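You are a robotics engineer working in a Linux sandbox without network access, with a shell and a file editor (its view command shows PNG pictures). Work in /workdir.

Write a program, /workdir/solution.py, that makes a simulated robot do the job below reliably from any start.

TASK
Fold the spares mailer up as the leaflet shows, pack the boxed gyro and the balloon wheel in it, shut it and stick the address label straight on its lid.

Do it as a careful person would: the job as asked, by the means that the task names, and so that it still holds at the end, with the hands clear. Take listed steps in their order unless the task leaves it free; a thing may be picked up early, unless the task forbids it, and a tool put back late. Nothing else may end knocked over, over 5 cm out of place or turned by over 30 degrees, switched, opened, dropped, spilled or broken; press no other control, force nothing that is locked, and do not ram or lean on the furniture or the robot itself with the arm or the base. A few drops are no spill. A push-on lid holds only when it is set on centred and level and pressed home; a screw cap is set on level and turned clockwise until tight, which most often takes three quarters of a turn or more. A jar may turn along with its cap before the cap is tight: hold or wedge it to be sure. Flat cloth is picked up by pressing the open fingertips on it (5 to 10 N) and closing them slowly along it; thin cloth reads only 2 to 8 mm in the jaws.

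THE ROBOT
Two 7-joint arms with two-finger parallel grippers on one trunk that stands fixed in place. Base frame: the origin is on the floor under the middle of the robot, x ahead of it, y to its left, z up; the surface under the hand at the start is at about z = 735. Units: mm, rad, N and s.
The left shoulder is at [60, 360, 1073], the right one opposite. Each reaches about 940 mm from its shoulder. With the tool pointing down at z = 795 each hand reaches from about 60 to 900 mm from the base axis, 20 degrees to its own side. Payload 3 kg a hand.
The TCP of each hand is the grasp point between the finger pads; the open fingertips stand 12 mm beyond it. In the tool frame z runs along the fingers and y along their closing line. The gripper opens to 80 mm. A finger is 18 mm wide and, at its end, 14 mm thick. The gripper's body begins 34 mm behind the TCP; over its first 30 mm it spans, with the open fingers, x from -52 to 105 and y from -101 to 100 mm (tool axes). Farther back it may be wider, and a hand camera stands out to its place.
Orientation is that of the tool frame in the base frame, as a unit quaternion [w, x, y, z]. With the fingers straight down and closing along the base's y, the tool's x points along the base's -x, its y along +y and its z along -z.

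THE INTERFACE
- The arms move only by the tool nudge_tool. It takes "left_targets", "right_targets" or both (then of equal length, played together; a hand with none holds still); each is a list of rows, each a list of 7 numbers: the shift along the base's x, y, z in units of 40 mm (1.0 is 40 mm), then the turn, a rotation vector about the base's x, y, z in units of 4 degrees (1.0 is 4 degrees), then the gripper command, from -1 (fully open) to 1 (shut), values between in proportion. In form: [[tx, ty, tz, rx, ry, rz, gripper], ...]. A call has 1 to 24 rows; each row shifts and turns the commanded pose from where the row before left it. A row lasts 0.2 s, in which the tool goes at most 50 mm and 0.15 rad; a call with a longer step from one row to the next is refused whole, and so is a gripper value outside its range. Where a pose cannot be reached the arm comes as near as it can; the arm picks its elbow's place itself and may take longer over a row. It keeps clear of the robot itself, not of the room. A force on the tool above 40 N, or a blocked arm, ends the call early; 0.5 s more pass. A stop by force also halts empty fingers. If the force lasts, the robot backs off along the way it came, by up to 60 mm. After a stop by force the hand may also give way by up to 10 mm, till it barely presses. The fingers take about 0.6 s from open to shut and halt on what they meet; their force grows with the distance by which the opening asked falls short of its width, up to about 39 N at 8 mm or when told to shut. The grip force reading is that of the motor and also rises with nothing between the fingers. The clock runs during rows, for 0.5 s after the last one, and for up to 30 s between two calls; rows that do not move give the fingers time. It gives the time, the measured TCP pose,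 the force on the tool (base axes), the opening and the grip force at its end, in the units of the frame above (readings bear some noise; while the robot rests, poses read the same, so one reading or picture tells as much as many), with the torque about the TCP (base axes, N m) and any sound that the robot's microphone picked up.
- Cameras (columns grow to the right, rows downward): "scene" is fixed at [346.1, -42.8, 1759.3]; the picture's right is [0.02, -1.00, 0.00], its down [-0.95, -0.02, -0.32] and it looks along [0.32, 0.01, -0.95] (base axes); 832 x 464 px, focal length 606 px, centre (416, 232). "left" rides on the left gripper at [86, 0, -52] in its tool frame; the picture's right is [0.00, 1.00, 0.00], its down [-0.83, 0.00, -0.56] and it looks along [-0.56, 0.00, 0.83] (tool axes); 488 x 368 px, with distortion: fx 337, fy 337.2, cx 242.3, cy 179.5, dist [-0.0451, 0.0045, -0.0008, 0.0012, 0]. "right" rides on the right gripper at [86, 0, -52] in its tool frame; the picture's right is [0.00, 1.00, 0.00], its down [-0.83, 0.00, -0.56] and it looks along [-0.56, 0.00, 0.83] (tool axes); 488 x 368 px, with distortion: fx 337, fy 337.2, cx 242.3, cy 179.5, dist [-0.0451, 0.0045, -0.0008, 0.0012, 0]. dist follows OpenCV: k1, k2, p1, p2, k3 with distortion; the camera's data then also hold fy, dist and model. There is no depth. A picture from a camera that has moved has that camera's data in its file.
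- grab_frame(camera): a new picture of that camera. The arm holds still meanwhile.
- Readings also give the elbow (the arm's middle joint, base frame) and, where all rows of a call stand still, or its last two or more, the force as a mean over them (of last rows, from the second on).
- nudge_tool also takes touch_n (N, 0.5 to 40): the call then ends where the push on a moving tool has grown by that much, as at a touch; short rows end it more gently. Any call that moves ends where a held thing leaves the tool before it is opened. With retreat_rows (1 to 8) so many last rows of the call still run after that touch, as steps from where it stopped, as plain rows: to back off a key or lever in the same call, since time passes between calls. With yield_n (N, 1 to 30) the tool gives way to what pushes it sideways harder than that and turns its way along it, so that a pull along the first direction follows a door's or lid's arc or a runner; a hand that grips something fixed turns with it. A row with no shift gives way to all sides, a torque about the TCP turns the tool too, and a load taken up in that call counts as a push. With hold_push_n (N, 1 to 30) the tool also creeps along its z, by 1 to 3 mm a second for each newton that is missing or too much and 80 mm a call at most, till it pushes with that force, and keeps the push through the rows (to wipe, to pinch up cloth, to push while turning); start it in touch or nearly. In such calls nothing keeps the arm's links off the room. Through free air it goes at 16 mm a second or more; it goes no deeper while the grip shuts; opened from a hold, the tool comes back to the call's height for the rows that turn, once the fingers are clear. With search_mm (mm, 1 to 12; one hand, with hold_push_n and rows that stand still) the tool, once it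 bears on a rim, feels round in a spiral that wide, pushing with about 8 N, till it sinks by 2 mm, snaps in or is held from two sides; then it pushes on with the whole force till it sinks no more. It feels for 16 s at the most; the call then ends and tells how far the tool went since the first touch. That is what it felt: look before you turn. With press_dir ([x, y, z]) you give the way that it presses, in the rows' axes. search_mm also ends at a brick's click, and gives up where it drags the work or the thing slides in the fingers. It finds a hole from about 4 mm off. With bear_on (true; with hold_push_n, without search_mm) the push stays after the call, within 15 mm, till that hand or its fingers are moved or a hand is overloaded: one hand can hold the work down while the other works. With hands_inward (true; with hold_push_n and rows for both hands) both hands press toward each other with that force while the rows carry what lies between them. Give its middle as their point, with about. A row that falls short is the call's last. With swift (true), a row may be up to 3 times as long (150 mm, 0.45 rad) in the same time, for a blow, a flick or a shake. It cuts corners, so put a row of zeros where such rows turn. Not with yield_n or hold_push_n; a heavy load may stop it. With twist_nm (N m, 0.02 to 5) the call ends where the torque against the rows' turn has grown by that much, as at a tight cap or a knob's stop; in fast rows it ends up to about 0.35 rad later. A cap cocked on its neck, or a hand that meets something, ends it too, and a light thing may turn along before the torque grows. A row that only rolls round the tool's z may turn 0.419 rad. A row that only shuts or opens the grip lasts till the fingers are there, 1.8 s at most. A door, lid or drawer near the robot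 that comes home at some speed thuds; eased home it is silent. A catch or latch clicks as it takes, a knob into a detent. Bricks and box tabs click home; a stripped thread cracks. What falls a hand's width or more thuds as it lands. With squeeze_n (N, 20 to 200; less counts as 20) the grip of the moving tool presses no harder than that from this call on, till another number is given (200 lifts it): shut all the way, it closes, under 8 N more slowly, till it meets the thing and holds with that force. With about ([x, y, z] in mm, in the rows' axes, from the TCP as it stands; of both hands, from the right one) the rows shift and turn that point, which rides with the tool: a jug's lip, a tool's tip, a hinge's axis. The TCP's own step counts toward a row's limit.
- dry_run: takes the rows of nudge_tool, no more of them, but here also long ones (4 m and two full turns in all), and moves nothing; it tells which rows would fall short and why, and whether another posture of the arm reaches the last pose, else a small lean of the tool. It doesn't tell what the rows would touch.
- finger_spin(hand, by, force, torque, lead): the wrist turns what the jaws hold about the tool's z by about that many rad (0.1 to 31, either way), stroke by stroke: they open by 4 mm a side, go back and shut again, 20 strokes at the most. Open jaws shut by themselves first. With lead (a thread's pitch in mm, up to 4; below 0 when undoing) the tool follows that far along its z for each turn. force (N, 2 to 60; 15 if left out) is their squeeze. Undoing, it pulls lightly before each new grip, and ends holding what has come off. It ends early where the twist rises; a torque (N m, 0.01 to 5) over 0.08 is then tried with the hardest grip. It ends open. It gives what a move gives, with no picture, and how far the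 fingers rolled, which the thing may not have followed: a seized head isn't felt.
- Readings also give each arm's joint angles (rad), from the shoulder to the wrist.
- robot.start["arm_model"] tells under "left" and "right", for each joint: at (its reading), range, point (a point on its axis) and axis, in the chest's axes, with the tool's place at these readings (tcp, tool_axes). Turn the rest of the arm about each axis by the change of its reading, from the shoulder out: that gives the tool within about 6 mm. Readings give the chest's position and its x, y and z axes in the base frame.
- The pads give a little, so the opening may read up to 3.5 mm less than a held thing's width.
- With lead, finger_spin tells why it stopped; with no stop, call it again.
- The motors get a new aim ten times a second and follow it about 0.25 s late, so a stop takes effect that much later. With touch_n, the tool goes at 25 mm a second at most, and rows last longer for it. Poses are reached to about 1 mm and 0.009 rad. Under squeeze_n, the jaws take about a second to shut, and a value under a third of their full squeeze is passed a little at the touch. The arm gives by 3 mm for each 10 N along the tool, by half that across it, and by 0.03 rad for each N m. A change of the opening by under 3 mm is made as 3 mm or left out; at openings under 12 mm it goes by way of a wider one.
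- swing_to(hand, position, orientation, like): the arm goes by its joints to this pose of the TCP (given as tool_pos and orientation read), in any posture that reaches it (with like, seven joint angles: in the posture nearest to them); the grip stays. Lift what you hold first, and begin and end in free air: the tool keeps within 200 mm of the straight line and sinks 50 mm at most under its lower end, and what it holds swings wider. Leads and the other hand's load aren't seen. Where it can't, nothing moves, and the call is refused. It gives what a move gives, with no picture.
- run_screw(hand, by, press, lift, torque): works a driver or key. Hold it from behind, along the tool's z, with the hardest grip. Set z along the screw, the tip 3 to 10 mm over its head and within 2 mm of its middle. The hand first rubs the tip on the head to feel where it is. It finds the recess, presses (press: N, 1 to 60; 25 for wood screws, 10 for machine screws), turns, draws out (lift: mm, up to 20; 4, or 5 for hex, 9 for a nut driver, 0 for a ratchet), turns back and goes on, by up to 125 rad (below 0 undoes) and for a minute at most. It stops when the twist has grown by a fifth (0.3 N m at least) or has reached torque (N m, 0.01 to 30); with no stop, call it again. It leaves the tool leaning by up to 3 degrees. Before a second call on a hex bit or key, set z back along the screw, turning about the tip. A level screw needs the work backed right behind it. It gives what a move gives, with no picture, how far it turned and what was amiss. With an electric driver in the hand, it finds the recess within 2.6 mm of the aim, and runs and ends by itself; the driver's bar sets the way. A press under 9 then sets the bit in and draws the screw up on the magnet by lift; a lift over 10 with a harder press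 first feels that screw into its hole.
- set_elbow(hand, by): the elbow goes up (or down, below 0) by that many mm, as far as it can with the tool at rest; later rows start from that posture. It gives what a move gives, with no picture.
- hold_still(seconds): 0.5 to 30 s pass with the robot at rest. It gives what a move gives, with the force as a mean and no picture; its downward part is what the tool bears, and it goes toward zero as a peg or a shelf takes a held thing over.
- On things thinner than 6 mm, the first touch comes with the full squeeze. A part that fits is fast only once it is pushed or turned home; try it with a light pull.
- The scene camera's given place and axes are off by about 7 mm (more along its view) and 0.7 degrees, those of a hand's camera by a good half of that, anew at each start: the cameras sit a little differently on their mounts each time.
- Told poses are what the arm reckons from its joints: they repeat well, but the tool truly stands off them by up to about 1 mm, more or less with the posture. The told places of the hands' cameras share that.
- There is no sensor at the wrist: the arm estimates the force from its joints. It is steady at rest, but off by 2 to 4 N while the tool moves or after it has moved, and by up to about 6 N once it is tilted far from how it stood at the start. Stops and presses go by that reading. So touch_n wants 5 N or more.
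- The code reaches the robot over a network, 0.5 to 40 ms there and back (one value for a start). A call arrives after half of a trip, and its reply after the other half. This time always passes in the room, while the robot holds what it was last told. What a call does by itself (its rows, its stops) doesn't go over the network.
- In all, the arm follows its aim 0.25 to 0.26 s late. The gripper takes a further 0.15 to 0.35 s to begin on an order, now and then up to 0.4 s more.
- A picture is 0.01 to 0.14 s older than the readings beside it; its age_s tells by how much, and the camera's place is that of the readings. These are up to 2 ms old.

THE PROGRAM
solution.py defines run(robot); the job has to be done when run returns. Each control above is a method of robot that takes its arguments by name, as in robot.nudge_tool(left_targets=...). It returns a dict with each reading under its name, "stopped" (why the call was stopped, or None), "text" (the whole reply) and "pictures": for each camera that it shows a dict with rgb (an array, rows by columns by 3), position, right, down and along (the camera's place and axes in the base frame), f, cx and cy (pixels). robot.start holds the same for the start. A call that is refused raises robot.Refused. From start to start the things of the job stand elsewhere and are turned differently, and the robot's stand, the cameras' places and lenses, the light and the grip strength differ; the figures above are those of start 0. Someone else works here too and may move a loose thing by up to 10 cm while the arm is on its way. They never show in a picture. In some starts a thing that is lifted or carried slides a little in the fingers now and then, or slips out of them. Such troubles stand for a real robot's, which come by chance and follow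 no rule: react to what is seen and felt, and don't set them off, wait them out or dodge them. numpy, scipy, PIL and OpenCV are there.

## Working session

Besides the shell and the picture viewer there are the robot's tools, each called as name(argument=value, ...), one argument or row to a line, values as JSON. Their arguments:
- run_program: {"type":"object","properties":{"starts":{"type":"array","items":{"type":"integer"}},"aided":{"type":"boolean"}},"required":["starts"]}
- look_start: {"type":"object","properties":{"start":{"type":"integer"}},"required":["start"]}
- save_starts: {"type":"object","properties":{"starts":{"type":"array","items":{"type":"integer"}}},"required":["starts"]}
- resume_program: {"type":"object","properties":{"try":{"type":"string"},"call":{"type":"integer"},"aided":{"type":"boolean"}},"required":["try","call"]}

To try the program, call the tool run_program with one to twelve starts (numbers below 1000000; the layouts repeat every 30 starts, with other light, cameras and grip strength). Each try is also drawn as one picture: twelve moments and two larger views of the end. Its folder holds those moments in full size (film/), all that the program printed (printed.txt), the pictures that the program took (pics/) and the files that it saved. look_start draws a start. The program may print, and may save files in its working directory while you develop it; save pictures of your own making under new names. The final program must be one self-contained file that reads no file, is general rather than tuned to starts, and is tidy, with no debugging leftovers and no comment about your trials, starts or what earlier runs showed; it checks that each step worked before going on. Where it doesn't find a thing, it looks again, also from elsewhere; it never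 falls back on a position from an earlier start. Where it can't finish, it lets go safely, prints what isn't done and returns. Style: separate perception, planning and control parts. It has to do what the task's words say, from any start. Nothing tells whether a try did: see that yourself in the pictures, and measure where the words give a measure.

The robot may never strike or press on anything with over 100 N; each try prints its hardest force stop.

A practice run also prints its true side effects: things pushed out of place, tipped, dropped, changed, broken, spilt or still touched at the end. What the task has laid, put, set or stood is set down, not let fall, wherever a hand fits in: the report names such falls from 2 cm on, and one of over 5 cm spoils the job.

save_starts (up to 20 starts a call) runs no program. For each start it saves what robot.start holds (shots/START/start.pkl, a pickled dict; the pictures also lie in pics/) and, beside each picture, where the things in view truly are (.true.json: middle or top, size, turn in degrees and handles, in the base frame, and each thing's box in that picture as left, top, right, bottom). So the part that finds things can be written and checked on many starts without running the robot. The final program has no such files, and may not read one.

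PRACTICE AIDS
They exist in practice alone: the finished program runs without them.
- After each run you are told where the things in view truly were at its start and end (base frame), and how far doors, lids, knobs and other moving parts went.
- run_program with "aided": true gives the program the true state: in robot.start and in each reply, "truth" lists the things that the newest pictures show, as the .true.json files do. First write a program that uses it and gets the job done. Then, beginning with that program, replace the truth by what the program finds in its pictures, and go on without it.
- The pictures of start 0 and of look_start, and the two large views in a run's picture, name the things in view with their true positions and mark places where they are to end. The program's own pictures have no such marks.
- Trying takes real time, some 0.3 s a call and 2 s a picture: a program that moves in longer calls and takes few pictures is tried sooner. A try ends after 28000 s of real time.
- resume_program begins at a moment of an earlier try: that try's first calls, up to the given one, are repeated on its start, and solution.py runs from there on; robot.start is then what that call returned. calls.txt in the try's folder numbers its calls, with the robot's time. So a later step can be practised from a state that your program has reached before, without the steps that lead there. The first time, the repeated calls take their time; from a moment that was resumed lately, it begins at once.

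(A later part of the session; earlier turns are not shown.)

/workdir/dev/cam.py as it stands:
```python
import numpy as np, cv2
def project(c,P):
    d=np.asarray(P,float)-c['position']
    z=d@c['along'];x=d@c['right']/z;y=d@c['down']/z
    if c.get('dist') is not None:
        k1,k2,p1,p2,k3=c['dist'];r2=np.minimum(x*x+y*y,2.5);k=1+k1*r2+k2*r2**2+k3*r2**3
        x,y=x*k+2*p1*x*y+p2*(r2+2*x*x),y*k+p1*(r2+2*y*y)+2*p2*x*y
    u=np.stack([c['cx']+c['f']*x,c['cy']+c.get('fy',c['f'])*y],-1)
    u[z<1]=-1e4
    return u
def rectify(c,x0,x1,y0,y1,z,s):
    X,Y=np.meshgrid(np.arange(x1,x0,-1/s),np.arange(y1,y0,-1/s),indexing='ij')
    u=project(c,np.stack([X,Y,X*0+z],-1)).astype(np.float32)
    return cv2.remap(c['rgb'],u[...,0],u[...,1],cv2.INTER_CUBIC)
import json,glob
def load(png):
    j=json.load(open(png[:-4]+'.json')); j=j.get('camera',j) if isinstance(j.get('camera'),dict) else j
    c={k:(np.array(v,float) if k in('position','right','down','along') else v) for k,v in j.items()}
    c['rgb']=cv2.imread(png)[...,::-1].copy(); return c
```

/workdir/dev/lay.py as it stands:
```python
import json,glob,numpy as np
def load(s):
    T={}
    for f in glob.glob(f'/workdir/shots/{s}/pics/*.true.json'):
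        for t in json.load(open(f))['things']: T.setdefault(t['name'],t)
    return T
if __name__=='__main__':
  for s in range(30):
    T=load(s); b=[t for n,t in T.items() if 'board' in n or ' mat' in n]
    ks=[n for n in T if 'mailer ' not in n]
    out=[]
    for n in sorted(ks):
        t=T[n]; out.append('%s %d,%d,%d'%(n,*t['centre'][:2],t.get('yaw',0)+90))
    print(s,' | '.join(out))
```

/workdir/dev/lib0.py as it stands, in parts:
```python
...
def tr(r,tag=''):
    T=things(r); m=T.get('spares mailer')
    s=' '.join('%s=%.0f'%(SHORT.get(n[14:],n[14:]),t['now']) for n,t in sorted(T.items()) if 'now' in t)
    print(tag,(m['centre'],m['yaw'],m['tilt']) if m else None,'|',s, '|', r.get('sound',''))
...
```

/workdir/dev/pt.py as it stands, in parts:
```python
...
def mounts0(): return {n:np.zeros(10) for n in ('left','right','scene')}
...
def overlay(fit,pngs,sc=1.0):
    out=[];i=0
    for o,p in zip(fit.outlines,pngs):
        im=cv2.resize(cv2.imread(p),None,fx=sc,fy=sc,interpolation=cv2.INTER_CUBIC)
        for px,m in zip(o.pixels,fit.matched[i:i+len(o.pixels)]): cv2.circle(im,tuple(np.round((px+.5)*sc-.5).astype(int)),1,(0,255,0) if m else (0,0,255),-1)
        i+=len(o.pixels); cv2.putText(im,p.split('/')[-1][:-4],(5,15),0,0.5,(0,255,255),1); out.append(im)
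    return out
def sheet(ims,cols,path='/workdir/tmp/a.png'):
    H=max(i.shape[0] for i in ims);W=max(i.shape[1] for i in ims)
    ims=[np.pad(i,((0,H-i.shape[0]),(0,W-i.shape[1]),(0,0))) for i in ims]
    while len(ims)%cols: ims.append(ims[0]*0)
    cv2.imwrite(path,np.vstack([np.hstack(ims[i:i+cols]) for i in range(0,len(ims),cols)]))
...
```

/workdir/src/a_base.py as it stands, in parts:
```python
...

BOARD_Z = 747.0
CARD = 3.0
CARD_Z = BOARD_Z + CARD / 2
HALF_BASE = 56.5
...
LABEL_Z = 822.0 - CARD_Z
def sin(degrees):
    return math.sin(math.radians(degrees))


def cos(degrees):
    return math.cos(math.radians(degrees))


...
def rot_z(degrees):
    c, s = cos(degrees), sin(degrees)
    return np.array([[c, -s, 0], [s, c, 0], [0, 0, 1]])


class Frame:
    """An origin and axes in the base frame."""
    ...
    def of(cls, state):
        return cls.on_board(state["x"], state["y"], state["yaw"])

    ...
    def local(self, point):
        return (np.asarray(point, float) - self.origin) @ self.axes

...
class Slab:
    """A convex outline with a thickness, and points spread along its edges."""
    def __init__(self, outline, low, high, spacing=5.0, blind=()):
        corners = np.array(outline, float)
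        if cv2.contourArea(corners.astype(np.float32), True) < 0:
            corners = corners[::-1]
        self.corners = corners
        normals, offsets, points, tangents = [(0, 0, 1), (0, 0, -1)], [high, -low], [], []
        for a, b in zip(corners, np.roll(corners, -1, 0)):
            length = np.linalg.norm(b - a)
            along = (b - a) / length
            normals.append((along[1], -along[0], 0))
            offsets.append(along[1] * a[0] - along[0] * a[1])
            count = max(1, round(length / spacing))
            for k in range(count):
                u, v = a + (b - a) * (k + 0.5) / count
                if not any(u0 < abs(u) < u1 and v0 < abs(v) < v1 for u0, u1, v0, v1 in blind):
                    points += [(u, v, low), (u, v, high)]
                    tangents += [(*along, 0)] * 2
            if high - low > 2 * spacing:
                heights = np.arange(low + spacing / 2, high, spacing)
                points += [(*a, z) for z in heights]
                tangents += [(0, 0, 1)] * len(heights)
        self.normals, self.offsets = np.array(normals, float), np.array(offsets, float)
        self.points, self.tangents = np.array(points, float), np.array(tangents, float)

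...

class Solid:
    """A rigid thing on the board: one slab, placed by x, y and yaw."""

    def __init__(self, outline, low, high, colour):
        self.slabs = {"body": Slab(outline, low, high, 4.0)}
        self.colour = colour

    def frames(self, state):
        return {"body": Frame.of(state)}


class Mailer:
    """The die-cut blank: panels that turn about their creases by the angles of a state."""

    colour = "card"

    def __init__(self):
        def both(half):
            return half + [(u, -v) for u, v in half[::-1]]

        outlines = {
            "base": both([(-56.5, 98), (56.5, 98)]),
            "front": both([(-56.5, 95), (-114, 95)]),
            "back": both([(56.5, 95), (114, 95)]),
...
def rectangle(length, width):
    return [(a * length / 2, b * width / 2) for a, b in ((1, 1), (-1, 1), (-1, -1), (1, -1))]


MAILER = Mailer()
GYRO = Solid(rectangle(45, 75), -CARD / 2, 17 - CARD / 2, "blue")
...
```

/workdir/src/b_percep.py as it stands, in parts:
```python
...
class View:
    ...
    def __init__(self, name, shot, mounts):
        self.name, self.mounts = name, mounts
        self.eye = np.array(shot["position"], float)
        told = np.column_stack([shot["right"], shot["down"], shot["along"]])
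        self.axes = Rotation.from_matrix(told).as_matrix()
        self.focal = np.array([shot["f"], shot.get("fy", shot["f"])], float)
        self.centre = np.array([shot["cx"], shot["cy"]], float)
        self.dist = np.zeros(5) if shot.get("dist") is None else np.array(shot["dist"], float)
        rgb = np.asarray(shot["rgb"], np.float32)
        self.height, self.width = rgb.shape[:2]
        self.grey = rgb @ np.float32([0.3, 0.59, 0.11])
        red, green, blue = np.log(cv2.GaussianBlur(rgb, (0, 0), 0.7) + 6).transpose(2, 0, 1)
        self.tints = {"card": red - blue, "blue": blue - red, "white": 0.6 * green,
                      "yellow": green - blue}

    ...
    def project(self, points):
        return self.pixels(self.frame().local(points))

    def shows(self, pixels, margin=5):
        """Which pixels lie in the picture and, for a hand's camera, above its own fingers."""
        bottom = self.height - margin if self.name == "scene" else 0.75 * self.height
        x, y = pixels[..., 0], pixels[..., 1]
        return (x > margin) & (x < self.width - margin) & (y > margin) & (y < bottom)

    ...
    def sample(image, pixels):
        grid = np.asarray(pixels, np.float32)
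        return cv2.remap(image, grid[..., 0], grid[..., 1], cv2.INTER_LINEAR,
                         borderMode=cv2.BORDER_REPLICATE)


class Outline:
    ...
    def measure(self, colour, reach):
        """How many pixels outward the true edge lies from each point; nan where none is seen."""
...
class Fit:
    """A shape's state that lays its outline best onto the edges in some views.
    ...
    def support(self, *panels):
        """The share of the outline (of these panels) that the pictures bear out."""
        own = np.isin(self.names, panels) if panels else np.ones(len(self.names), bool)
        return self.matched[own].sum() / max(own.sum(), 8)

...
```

View /workdir/tmp/a.png

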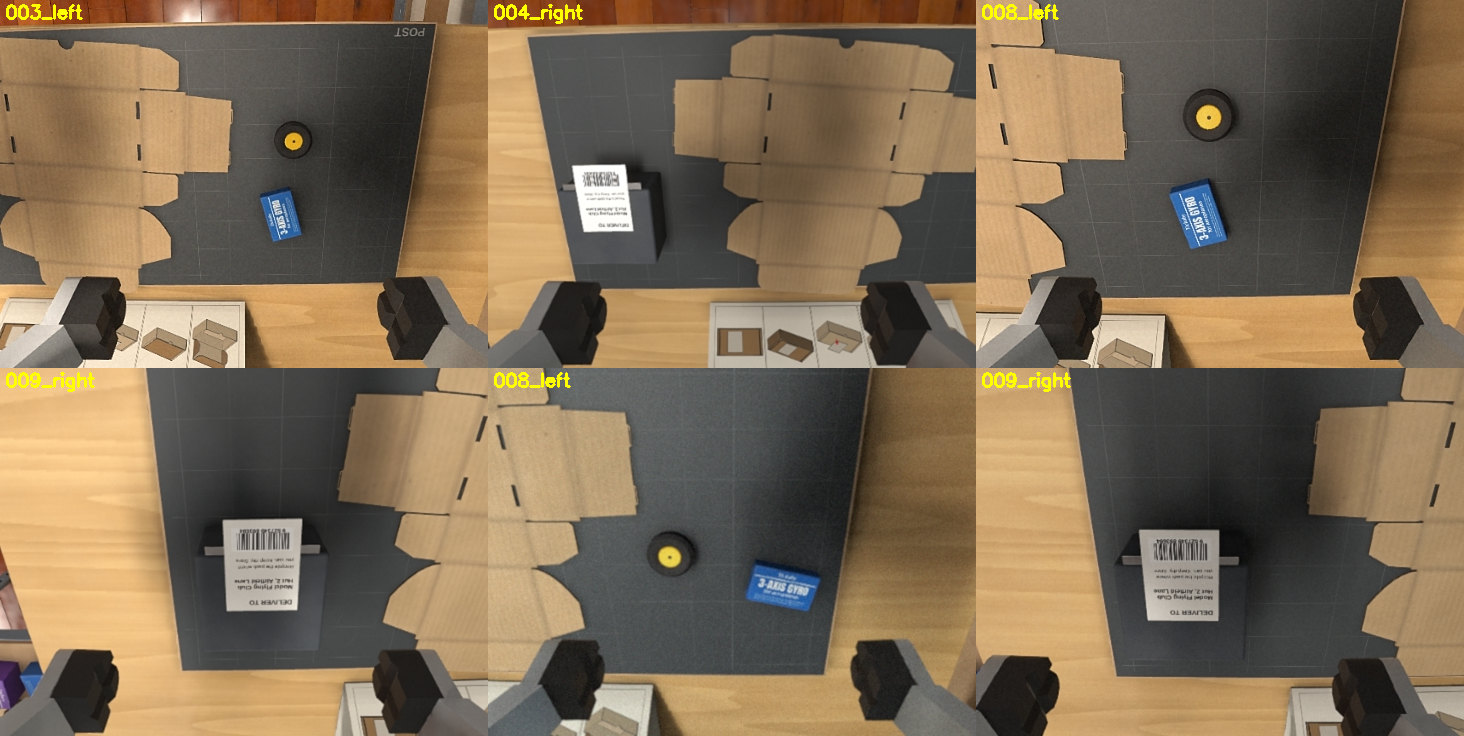

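```bash
cd /workdir; python3 - <<'E'
import re
s=open('src/a_base.py').read()
s=s[:s.index('class Solid:')]+'''class Solid:
    """A rigid thing on the board: one slab, placed by x, y and yaw."""

    def __init__(self, name, outline, low, high, colour, turns, spacing=4.0):
        self.name, self.colour, self.turns = name, colour, turns
        self.slabs = {"body": Slab(outline, low, high, spacing)}

    def frames(self, state):
        return {"body": Frame.of(state)}


'''+s[s.index('class Mailer:'):s.index('MAILER = Mailer()')]+'''def circle(radius):
    return [(radius * cos(a), radius * sin(a)) for a in range(0, 360, 15)]


MAILER = Mailer()
BOARD = Solid("board", rectangle(BOARD_DEPTH, 900), -1.6, -1.5, "dark", range(-8, 9, 2), 12.0)
GYRO = Solid("boxed gyro", rectangle(45, 75), -1.5, 15.5, "blue", range(-90, 90, 10))
WHEEL = Solid("balloon wheel", circle(12.5), 14.9, 15.0, "yellow", [0])
LABEL = Solid("address label", rectangle(90, 66), LABEL_Z - 0.1, LABEL_Z, "white", range(-30, 31, 5))
'''
s=s.replace('''    colour = "card"
''','''    name, colour, turns = "mailer", "card", range(-45, 46, 3)
''').replace("BOARD_Z = 747.0\n","BOARD_Z = 747.0\nBOARD_DEPTH = 400.0\n")
s=s.replace("        self.corners = corners\n","        self.corners, self.high = corners, high\n")
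open('src/a_base.py','w').write(s)
s=open('src/b_percep.py').read()
s=s.replace('''        self.tints = {"card": red - blue, "blue": blue - red, "white": 0.6 * green,
                      "yellow": green - blue}''','''        self.tints = {"card": red - blue - 0.3, "dark": blue - red + 0.3, "blue": blue - red - 0.5,
                      "yellow": green - blue - 0.9, "white": 0.6 * (green - np.log(130))}''')
s+='''

def search(shape, views, area):
    """The state in which a flat-lying shape best matches its colour's patches, and how well (0 to 1).

    area gives the least and the greatest x and y to try.
    """
    corners = np.vstack([slab.corners for slab in shape.slabs.values()])
    radius = np.linalg.norm(corners, axis=1).max()
    cell = 2.0 if radius < 100 else 4.0
    half = math.ceil(radius / cell) + 8
    xs, ys = (np.arange(low - half * cell, high + half * cell, cell) for low, high in area)
    top = CARD_Z + max(slab.high for slab in shape.slabs.values())
    grid = np.stack(np.broadcast_arrays(xs[:, None], ys[None], top), -1)
    evidence, count = 0, 0
    for view in views:
        pixels = view.project(grid)
        shown = view.shows(pixels)
        evidence = evidence + shown * np.clip(view.sample(view.tints[shape.colour], pixels) / 0.15, -1, 1)
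        count = count + shown
    evidence = np.float32(evidence / np.maximum(count, 1))
    best, state = -1.0, None
    for yaw in shape.turns:
        mask = np.zeros((2 * half + 1,) * 2, np.float32)
        for slab in shape.slabs.values():
            cells = (slab.corners @ rot_z(yaw)[:2, :2].T / cell + half)[:, ::-1]
            cv2.fillConvexPoly(mask, np.round(8 * cells).astype(np.int32), 1.0, shift=3)
        template = mask - cv2.GaussianBlur(mask, (0, 0), 4)
        scores = cv2.matchTemplate(evidence, template, cv2.TM_CCORR) / np.abs(template).sum()
        _, score, _, (column, row) = cv2.minMaxLoc(scores)
        if score > best:
            best, state = score, {"x": xs[row + half], "y": ys[column + half], "yaw": float(yaw)}
    return state, best
'''
open('src/b_percep.py','w').write(s)
E
cat > dev/t8.py <<'E'
from pt import *
import lay
f3=lambda s:np.array([s[k] for k in('x','y','yaw')])
for s in (1,4,9,19,22,28):
    T=lay.load(s); tr=lambda n:np.array([*T[n]['centre'][:2],T[n]['yaw']+90])
    P=[p for p in sorted(glob.glob(f'/workdir/runs/059_start{s}/pics/*.png')) if 'scene' not in p and '/000_' not in p]
    m=mounts0(); V=[view(p,m) for p in P]; t0=time.time()
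    st,sc=search(MAILER,V[:2],((430,760),(-300,300))); print(s,'blank',f3(st)-tr('spares mailer'),'%.2f %.1fs'%(sc,time.time()-t0))
    f=Fit(MAILER,st,dict(x=20,y=20,yaw=5),V,20,('left','right')); print('   fit',f3(f.state)-tr('spares mailer'),'%.2f'%f.support(),time.time()-t0)
    for sh,area in ((BOARD,((520,820),(-300,300))),(GYRO,((440,880),(-600,600))),(WHEEL,((440,880),(-600,600))),(LABEL,((440,880),(-600,600)))):
        t0=time.time(); st,sc=search(sh,V[:4],area); f=Fit(sh,st,dict(x=20,y=20,**({} if sh is WHEEL else dict(yaw=10))),V[:4],8)
        t=tr(sh.name) if sh is not BOARD else tr('address label')+[-5,345,0]
        print('   ',sh.name,f3(st)-t,'%.2f'%sc,f3(f.state)-t,'%.2f n%d off %.2f %.1fs'%(f.support(),len(f.names),np.nanmean(f.offsets),time.time()-t0))
E
cd dev; python3 t8.py
```

```text
1 blank [ 2. -1. -1.] 0.61 0.1s
   fit [ 0.43 -0.46 -0.29] 0.81 2.822327136993408
    board [12. -7.  1.] 0.41 [ 9.56 -2.98  0.48] 0.64 n404 off 0.14 0.1s
    boxed gyro [  -2.    1. -185.] 0.69 [   0.6     0.91 -180.11] 0.99 n142 off -0.23 0.1s
    balloon wheel [ -64. -727. -185.] 0.22 [ -64. -727. -185.] 0.00 n0 off nan 0.0s
    address label [-1. -2.  1.] 0.80 [ 0.19 -1.17  0.53] 1.00 n288 off 0.27 0.1s
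4 blank [-2.  0.  0.] 0.53 0.1s
   fit [-0.16 -0.61  0.04] 0.77 2.8517251014709473
    board [ 7. -4.  0.] 0.38 [ 5.49 -2.24  0.09] 0.65 n352 off 0.02 0.1s
    boxed gyro [-3.  1.  3.] 0.67 [-0.34  0.78  0.12] 0.92 n192 off -0.39 0.1s
    balloon wheel [-1.  0. 11.] 0.85 [-0.78  0.37 11.  ] 1.00 n96 off -0.35 0.0s
    address label [ 0. -3.  0.] 0.78 [-0.72 -1.46 -0.07] 0.99 n246 off 0.53 0.1s
9 blank [-2. -4.  0.] 0.50 0.1s
   fit [-0.37  1.17  0.12] 0.77 2.808040142059326
    board [ 7. -4.  0.] 0.41 [ 5.2  -1.88  0.1 ] 0.53 n396 off 0.02 0.1s
    boxed gyro [  -4.    1. -177.] 0.67 [  -1.78    1.28 -179.39] 0.75 n136 off -0.77 0.1s
    balloon wheel [  -1.    2. -234.] 0.60 [  -1.81    1.84 -234.  ] 1.00 n96 off -0.04 0.0s
    address label [ 0. -1.  0.] 0.81 [-0.38 -0.02  0.03] 1.00 n288 off 0.33 0.1s
19 blank [1. 4. 0.] 0.54 0.1s
   fit [ 0.61 -0.76 -0.25] 0.78 2.7764885425567627
    board [11. -7.  0.] 0.36 [ 6.87 -2.32 -0.26] 0.51 n382 off -0.32 0.1s
    boxed gyro [  -1.   -1. -179.] 0.68 [   0.6     0.26 -180.89] 0.93 n136 off -0.62 0.1s
    balloon wheel [  -1.   -1. -132.] 0.79 [  -0.19    0.05 -132.  ] 1.00 n96 off -0.35 0.0s
    address label [ 0. -4.  0.] 0.82 [-0.37 -1.62 -0.3 ] 1.00 n288 off 0.29 0.1s
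22 blank [-2.  3.  1.] 0.63 0.1s
   fit [-0.19  0.13  0.11] 0.93 2.8490817546844482
    board [ 1. -6. -1.] 0.42 [ 1.05 -2.3  -0.24] 0.53 n418 off 0.24 0.1s
    boxed gyro [-4.  0.  4.] 0.73 [0.17 1.07 0.01] 0.85 n136 off -0.55 0.1s
    balloon wheel [-1. -1. 27.] 0.59 [-0.51  0.36 27.  ] 1.00 n96 off -0.36 0.0s
    address label [-2. -1. -1.] 0.86 [-0.9  -0.86 -0.28] 1.00 n288 off 0.31 0.1s
28 blank [1. 5. 0.] 0.47 0.1s
   fit [-1.14 -0.45 -0.01] 0.78 2.854158401489258
    board [ 6. -7.  0.] 0.40 [ 4.68 -3.73 -0.06] 0.54 n410 off -0.03 0.1s
    boxed gyro [-2.  1.  2.] 0.62 [-0.86  0.28  0.13] 1.00 n136 off -0.39 0.1s
    balloon wheel [ -2.  -1. -66.] 0.75 [ -1.33   0.13 -66.  ] 1.00 n96 off -0.02 0.0s
    address label [-1. -2.  0.] 0.81 [-1.39 -1.56 -0.09] 1.00 n288 off 0.29 0.1s/workdir/dev/t8.py:13: RuntimeWarning: Mean of empty slice
  print('   ',sh.name,f3(st)-t,'%.2f'%sc,f3(f.state)-t,'%.2f n%d off %.2f %.1fs'%(f.support(),len(f.names),np.nanmean(f.offsets),time.time()-t0))
```

```bash
cd /workdir/dev; cat > t9.py <<'E'
from pt import *
ims=[]
for s in (1,4):
    P=[p for p in sorted(glob.glob(f'/workdir/runs/059_start{s}/pics/*.png')) if 'scene' not in p and '/000_' not in p]
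    m=mounts0(); V=[view(p,m) for p in P]
    st,sc=search(MAILER,V[:2],((430,760),(-300,300)))
    f=Fit(MAILER,st,dict(x=20,y=20,yaw=5),V,20,('left','right'))
    st,sc=search(BOARD,V[:4],((520,820),(-300,300))); f=Fit(BOARD,st,dict(x=20,y=20,yaw=3),V[:3],12); print(f.state)
    ims+=overlay(f,P[:3])
    i=0
    for o in f.outlines:
        d=o.measure('dark',8)/o.scale
        for nm,sel in (('front',o.local[:,0]<-199),('rear',o.local[:,0]>199),('left',o.local[:,1]>449),('right',o.local[:,1]<-449)):
            if sel.any(): print(nm,'%.1f'%np.nanmedian(d[sel]),end=' ')
        print()
sheet(ims,3)
E
python3 t9.py
```

```text
{'x': np.float64(653.5604707274014), 'y': np.float64(-59.9834815465607), 'yaw': np.float64(-0.5173801495786343)}
front 0.0 left -0.2 
front 0.0 right -5.5 
left 0.2 
{'x': np.float64(658.4878166230675), 'y': np.float64(-122.23786284065034), 'yaw': np.float64(0.08591055618892371)}
front -0.1 left 0.0 
front 0.0 right -4.7 
left -0.0 
```

View /workdir/tmp/a.png

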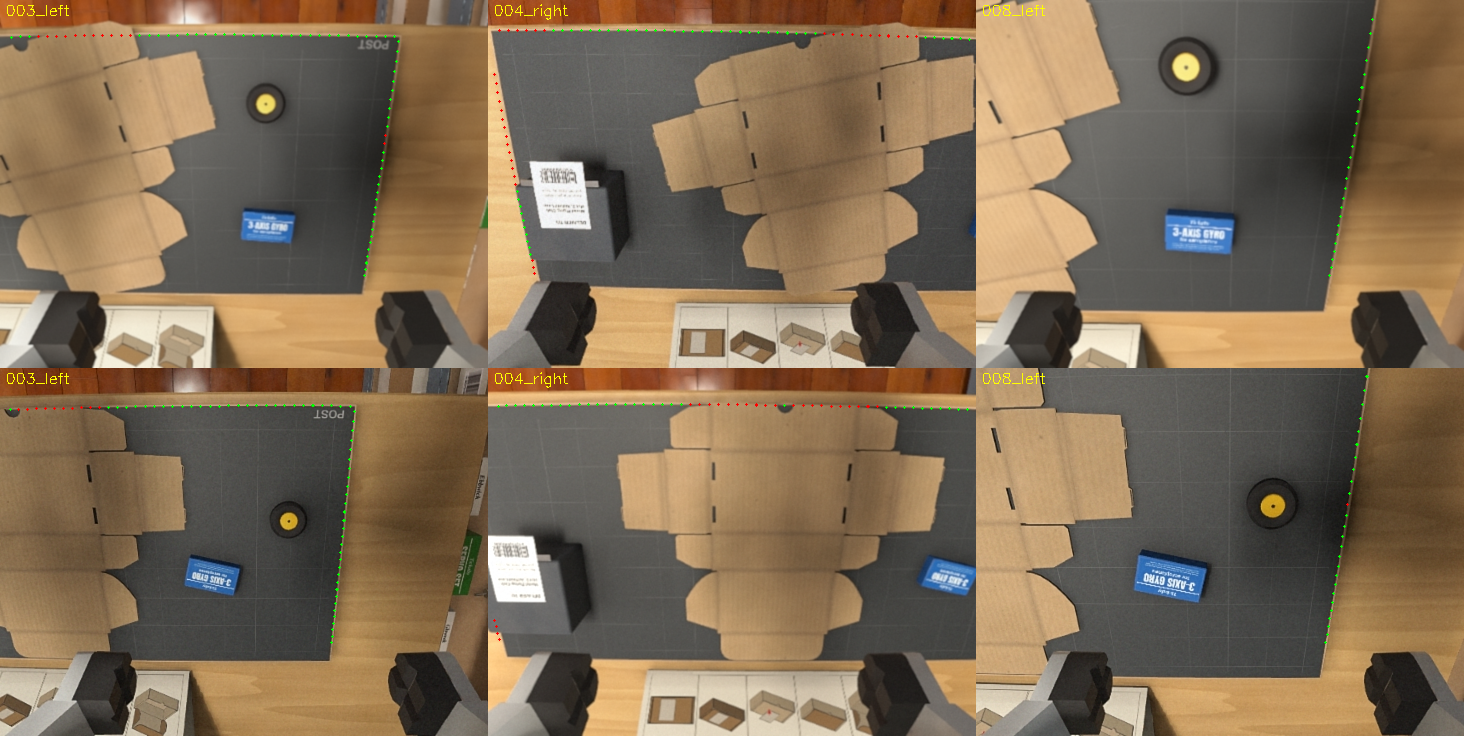

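```bash
cd /workdir; python3 - <<'E'
s=open('src/a_base.py').read()
s=s.replace("BOARD_DEPTH = 400.0\n","").replace("rectangle(BOARD_DEPTH, 900)","rectangle(394, 894)")
open('src/a_base.py','w').write(s)
s=open('src/b_percep.py').read()
s=s.replace('''        self.tints = {"card": red - blue - 0.3, "dark": blue - red + 0.3, "blue": blue - red - 0.5,
                      "yellow": green - blue - 0.9, "white": 0.6 * (green - np.log(130))}''','''        warm, bright = red - blue - 0.3, 0.6 * (green - math.log(120))
        self.tints = {"card": warm, "dark": -warm, "blue": -warm - 0.75, "white": bright,
                      "yellow": warm + bright}''').replace("pixels) / 0.15, -1, 1)","pixels) / 0.2, -1, 1)")
open('src/b_percep.py','w').write(s)
E
cd dev; python3 t8.py 2>&1 | grep -v fit | cut -c1-110; sed -n 1,60p ../runs/058_start0/calls.txt | cut -c1-200 | head -8; grep -h "STOPPED" ../runs/0[3-5]*/printed.txt | sort | uniq -c | sort -rn | head; grep -rh "left the tool" ../runs/054_start0/* 2>/dev/null | head -3 | cut -c1-600
```

```text
1 blank [ 2. -1. -1.] 0.58 0.1s
    board [ 8. -3.  1.] 0.44 [ 6.58 -0.07  0.48] 0.79 n408 off 0.17 0.1s
    boxed gyro [  -2.    1. -185.] 0.68 [   0.6     0.91 -180.11] 0.99 n142 off -0.23 0.1s
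    balloon wheel [   0.    1. -185.] 0.90 [  -0.1     0.96 -185.  ] 1.00 n96 off -0.22 0.0s
    address label [-1. -2.  1.] 0.74 [ 0.19 -1.17  0.53] 1.00 n288 off 0.27 0.1s
4 blank [-2.  0.  0.] 0.52 0.1s
    board [3. 0. 0.] 0.42 [2.49 0.7  0.09] 0.72 n358 off 0.33 0.1s
    boxed gyro [-3.  1.  3.] 0.67 [-0.34  0.78  0.12] 0.92 n192 off -0.39 0.1s
    balloon wheel [-1.  0. 11.] 0.92 [-0.72  0.4  11.  ] 1.00 n96 off -0.36 0.0s
    address label [ 0. -3.  0.] 0.75 [-0.72 -1.46 -0.07] 0.99 n246 off 0.53 0.1s
9 blank [-2.  0.  0.] 0.46 0.1s
    board [3. 0. 0.] 0.44 [2.18 0.5  0.1 ] 0.83 n396 off 0.11 0.1s
    boxed gyro [  -4.    1. -177.] 0.64 [  -1.8     1.26 -179.35] 0.75 n136 off -0.77 0.1s
    balloon wheel [  -1.    2. -234.] 0.87 [  -1.69    1.64 -234.  ] 1.00 n96 off -0.09 0.0s
    address label [ 0. -1.  0.] 0.84 [-0.38 -0.01  0.03] 1.00 n288 off 0.33 0.1s
19 blank [1. 4. 0.] 0.52 0.1s
    board [ 7. -3.  0.] 0.36 [ 3.85 -1.43 -0.25] 0.72 n384 off 0.30 0.1s
    boxed gyro [  -1.   -1. -179.] 0.68 [   0.6     0.26 -180.89] 0.93 n136 off -0.62 0.1s
    balloon wheel [  -1.   -1. -132.] 0.86 [  -0.2    -0.08 -132.  ] 1.00 n96 off -0.41 0.0s
    address label [ 0. -2.  0.] 0.82 [-0.37 -1.62 -0.3 ] 1.00 n288 off 0.29 0.1s
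22 blank [-2.  3.  1.] 0.61 0.1s
    board [-3. -2. -1.] 0.46 [-1.97  0.39 -0.25] 0.80 n418 off 0.36 0.1s
    boxed gyro [-4.  0.  4.] 0.73 [0.17 1.07 0.01] 0.85 n136 off -0.55 0.1s
    balloon wheel [-1.  1. 27.] 0.91 [-0.29  0.27 27.  ] 1.00 n96 off -0.41 0.0s
    address label [-2. -1. -1.] 0.83 [-0.9  -0.86 -0.28] 1.00 n288 off 0.31 0.1s
28 blank [1. 5. 0.] 0.45 0.1s
    board [2. 1. 0.] 0.43 [ 1.68 -0.9  -0.05] 0.82 n408 off 0.03 0.1s
    boxed gyro [-2.  1.  2.] 0.62 [-0.86  0.28  0.13] 1.00 n136 off -0.39 0.1s
    balloon wheel [ -2.  -1. -66.] 0.86 [ -1.22   0.01 -66.  ] 1.00 n96 off -0.11 0.0s
    address label [-1. -2.  0.] 0.80 [-1.39 -1.56 -0.09] 1.00 n288 off 0.29 0.1s
1 3.7 s nudge_tool
2 6.4 s nudge_tool
3 7.8 s nudge_tool
4 13.1 s nudge_tool
5 16.9 s nudge_tool
6 18.6 s nudge_tool
7 21.6 s nudge_tool
8 23.3 s nudge_tool
      3 STOPPED stopped in row 6 (right hand): the held thing left the tool; the commanded pose is now the
      2 STOPPED stopped in row 4 (right hand): the held thing left the tool; the commanded pose is now the
      1 STOPPED stopped in row 9 (right hand): the force on the tool passed its limit 
      1 STOPPED stopped in row 5 (right hand): the force on the tool passed its limit at 40 N (the reading
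      1 STOPPED stopped in row 4 (right hand): the force on the tool passed its limit at 40 N (the reading
      1 STOPPED stopped in row 4 (left hand): the held thing left the tool; the comman
      1 STOPPED stopped in row 3 (left hand): the force on the tool passed its limit at 40 N (the readings
      1 STOPPED stopped in row 2 (left hand): the arm was blocked (arm near the other 
      1 STOPPED stopped in row 15 (right hand): the force on the tool passed its limit at 40 N (the readin
      1 STOPPED stopped in row 14 (right hand): the force on the tool passed its limit at 40 N (the readin
STOPPED stopped in row 1 (right hand): the held thing left the tool; the comma
            if 'touch_n' not in kw and 'left the tool' not in why: s.report('stop'); raise RuntimeError('stop')
            if 'left the tool' not in why: break
```

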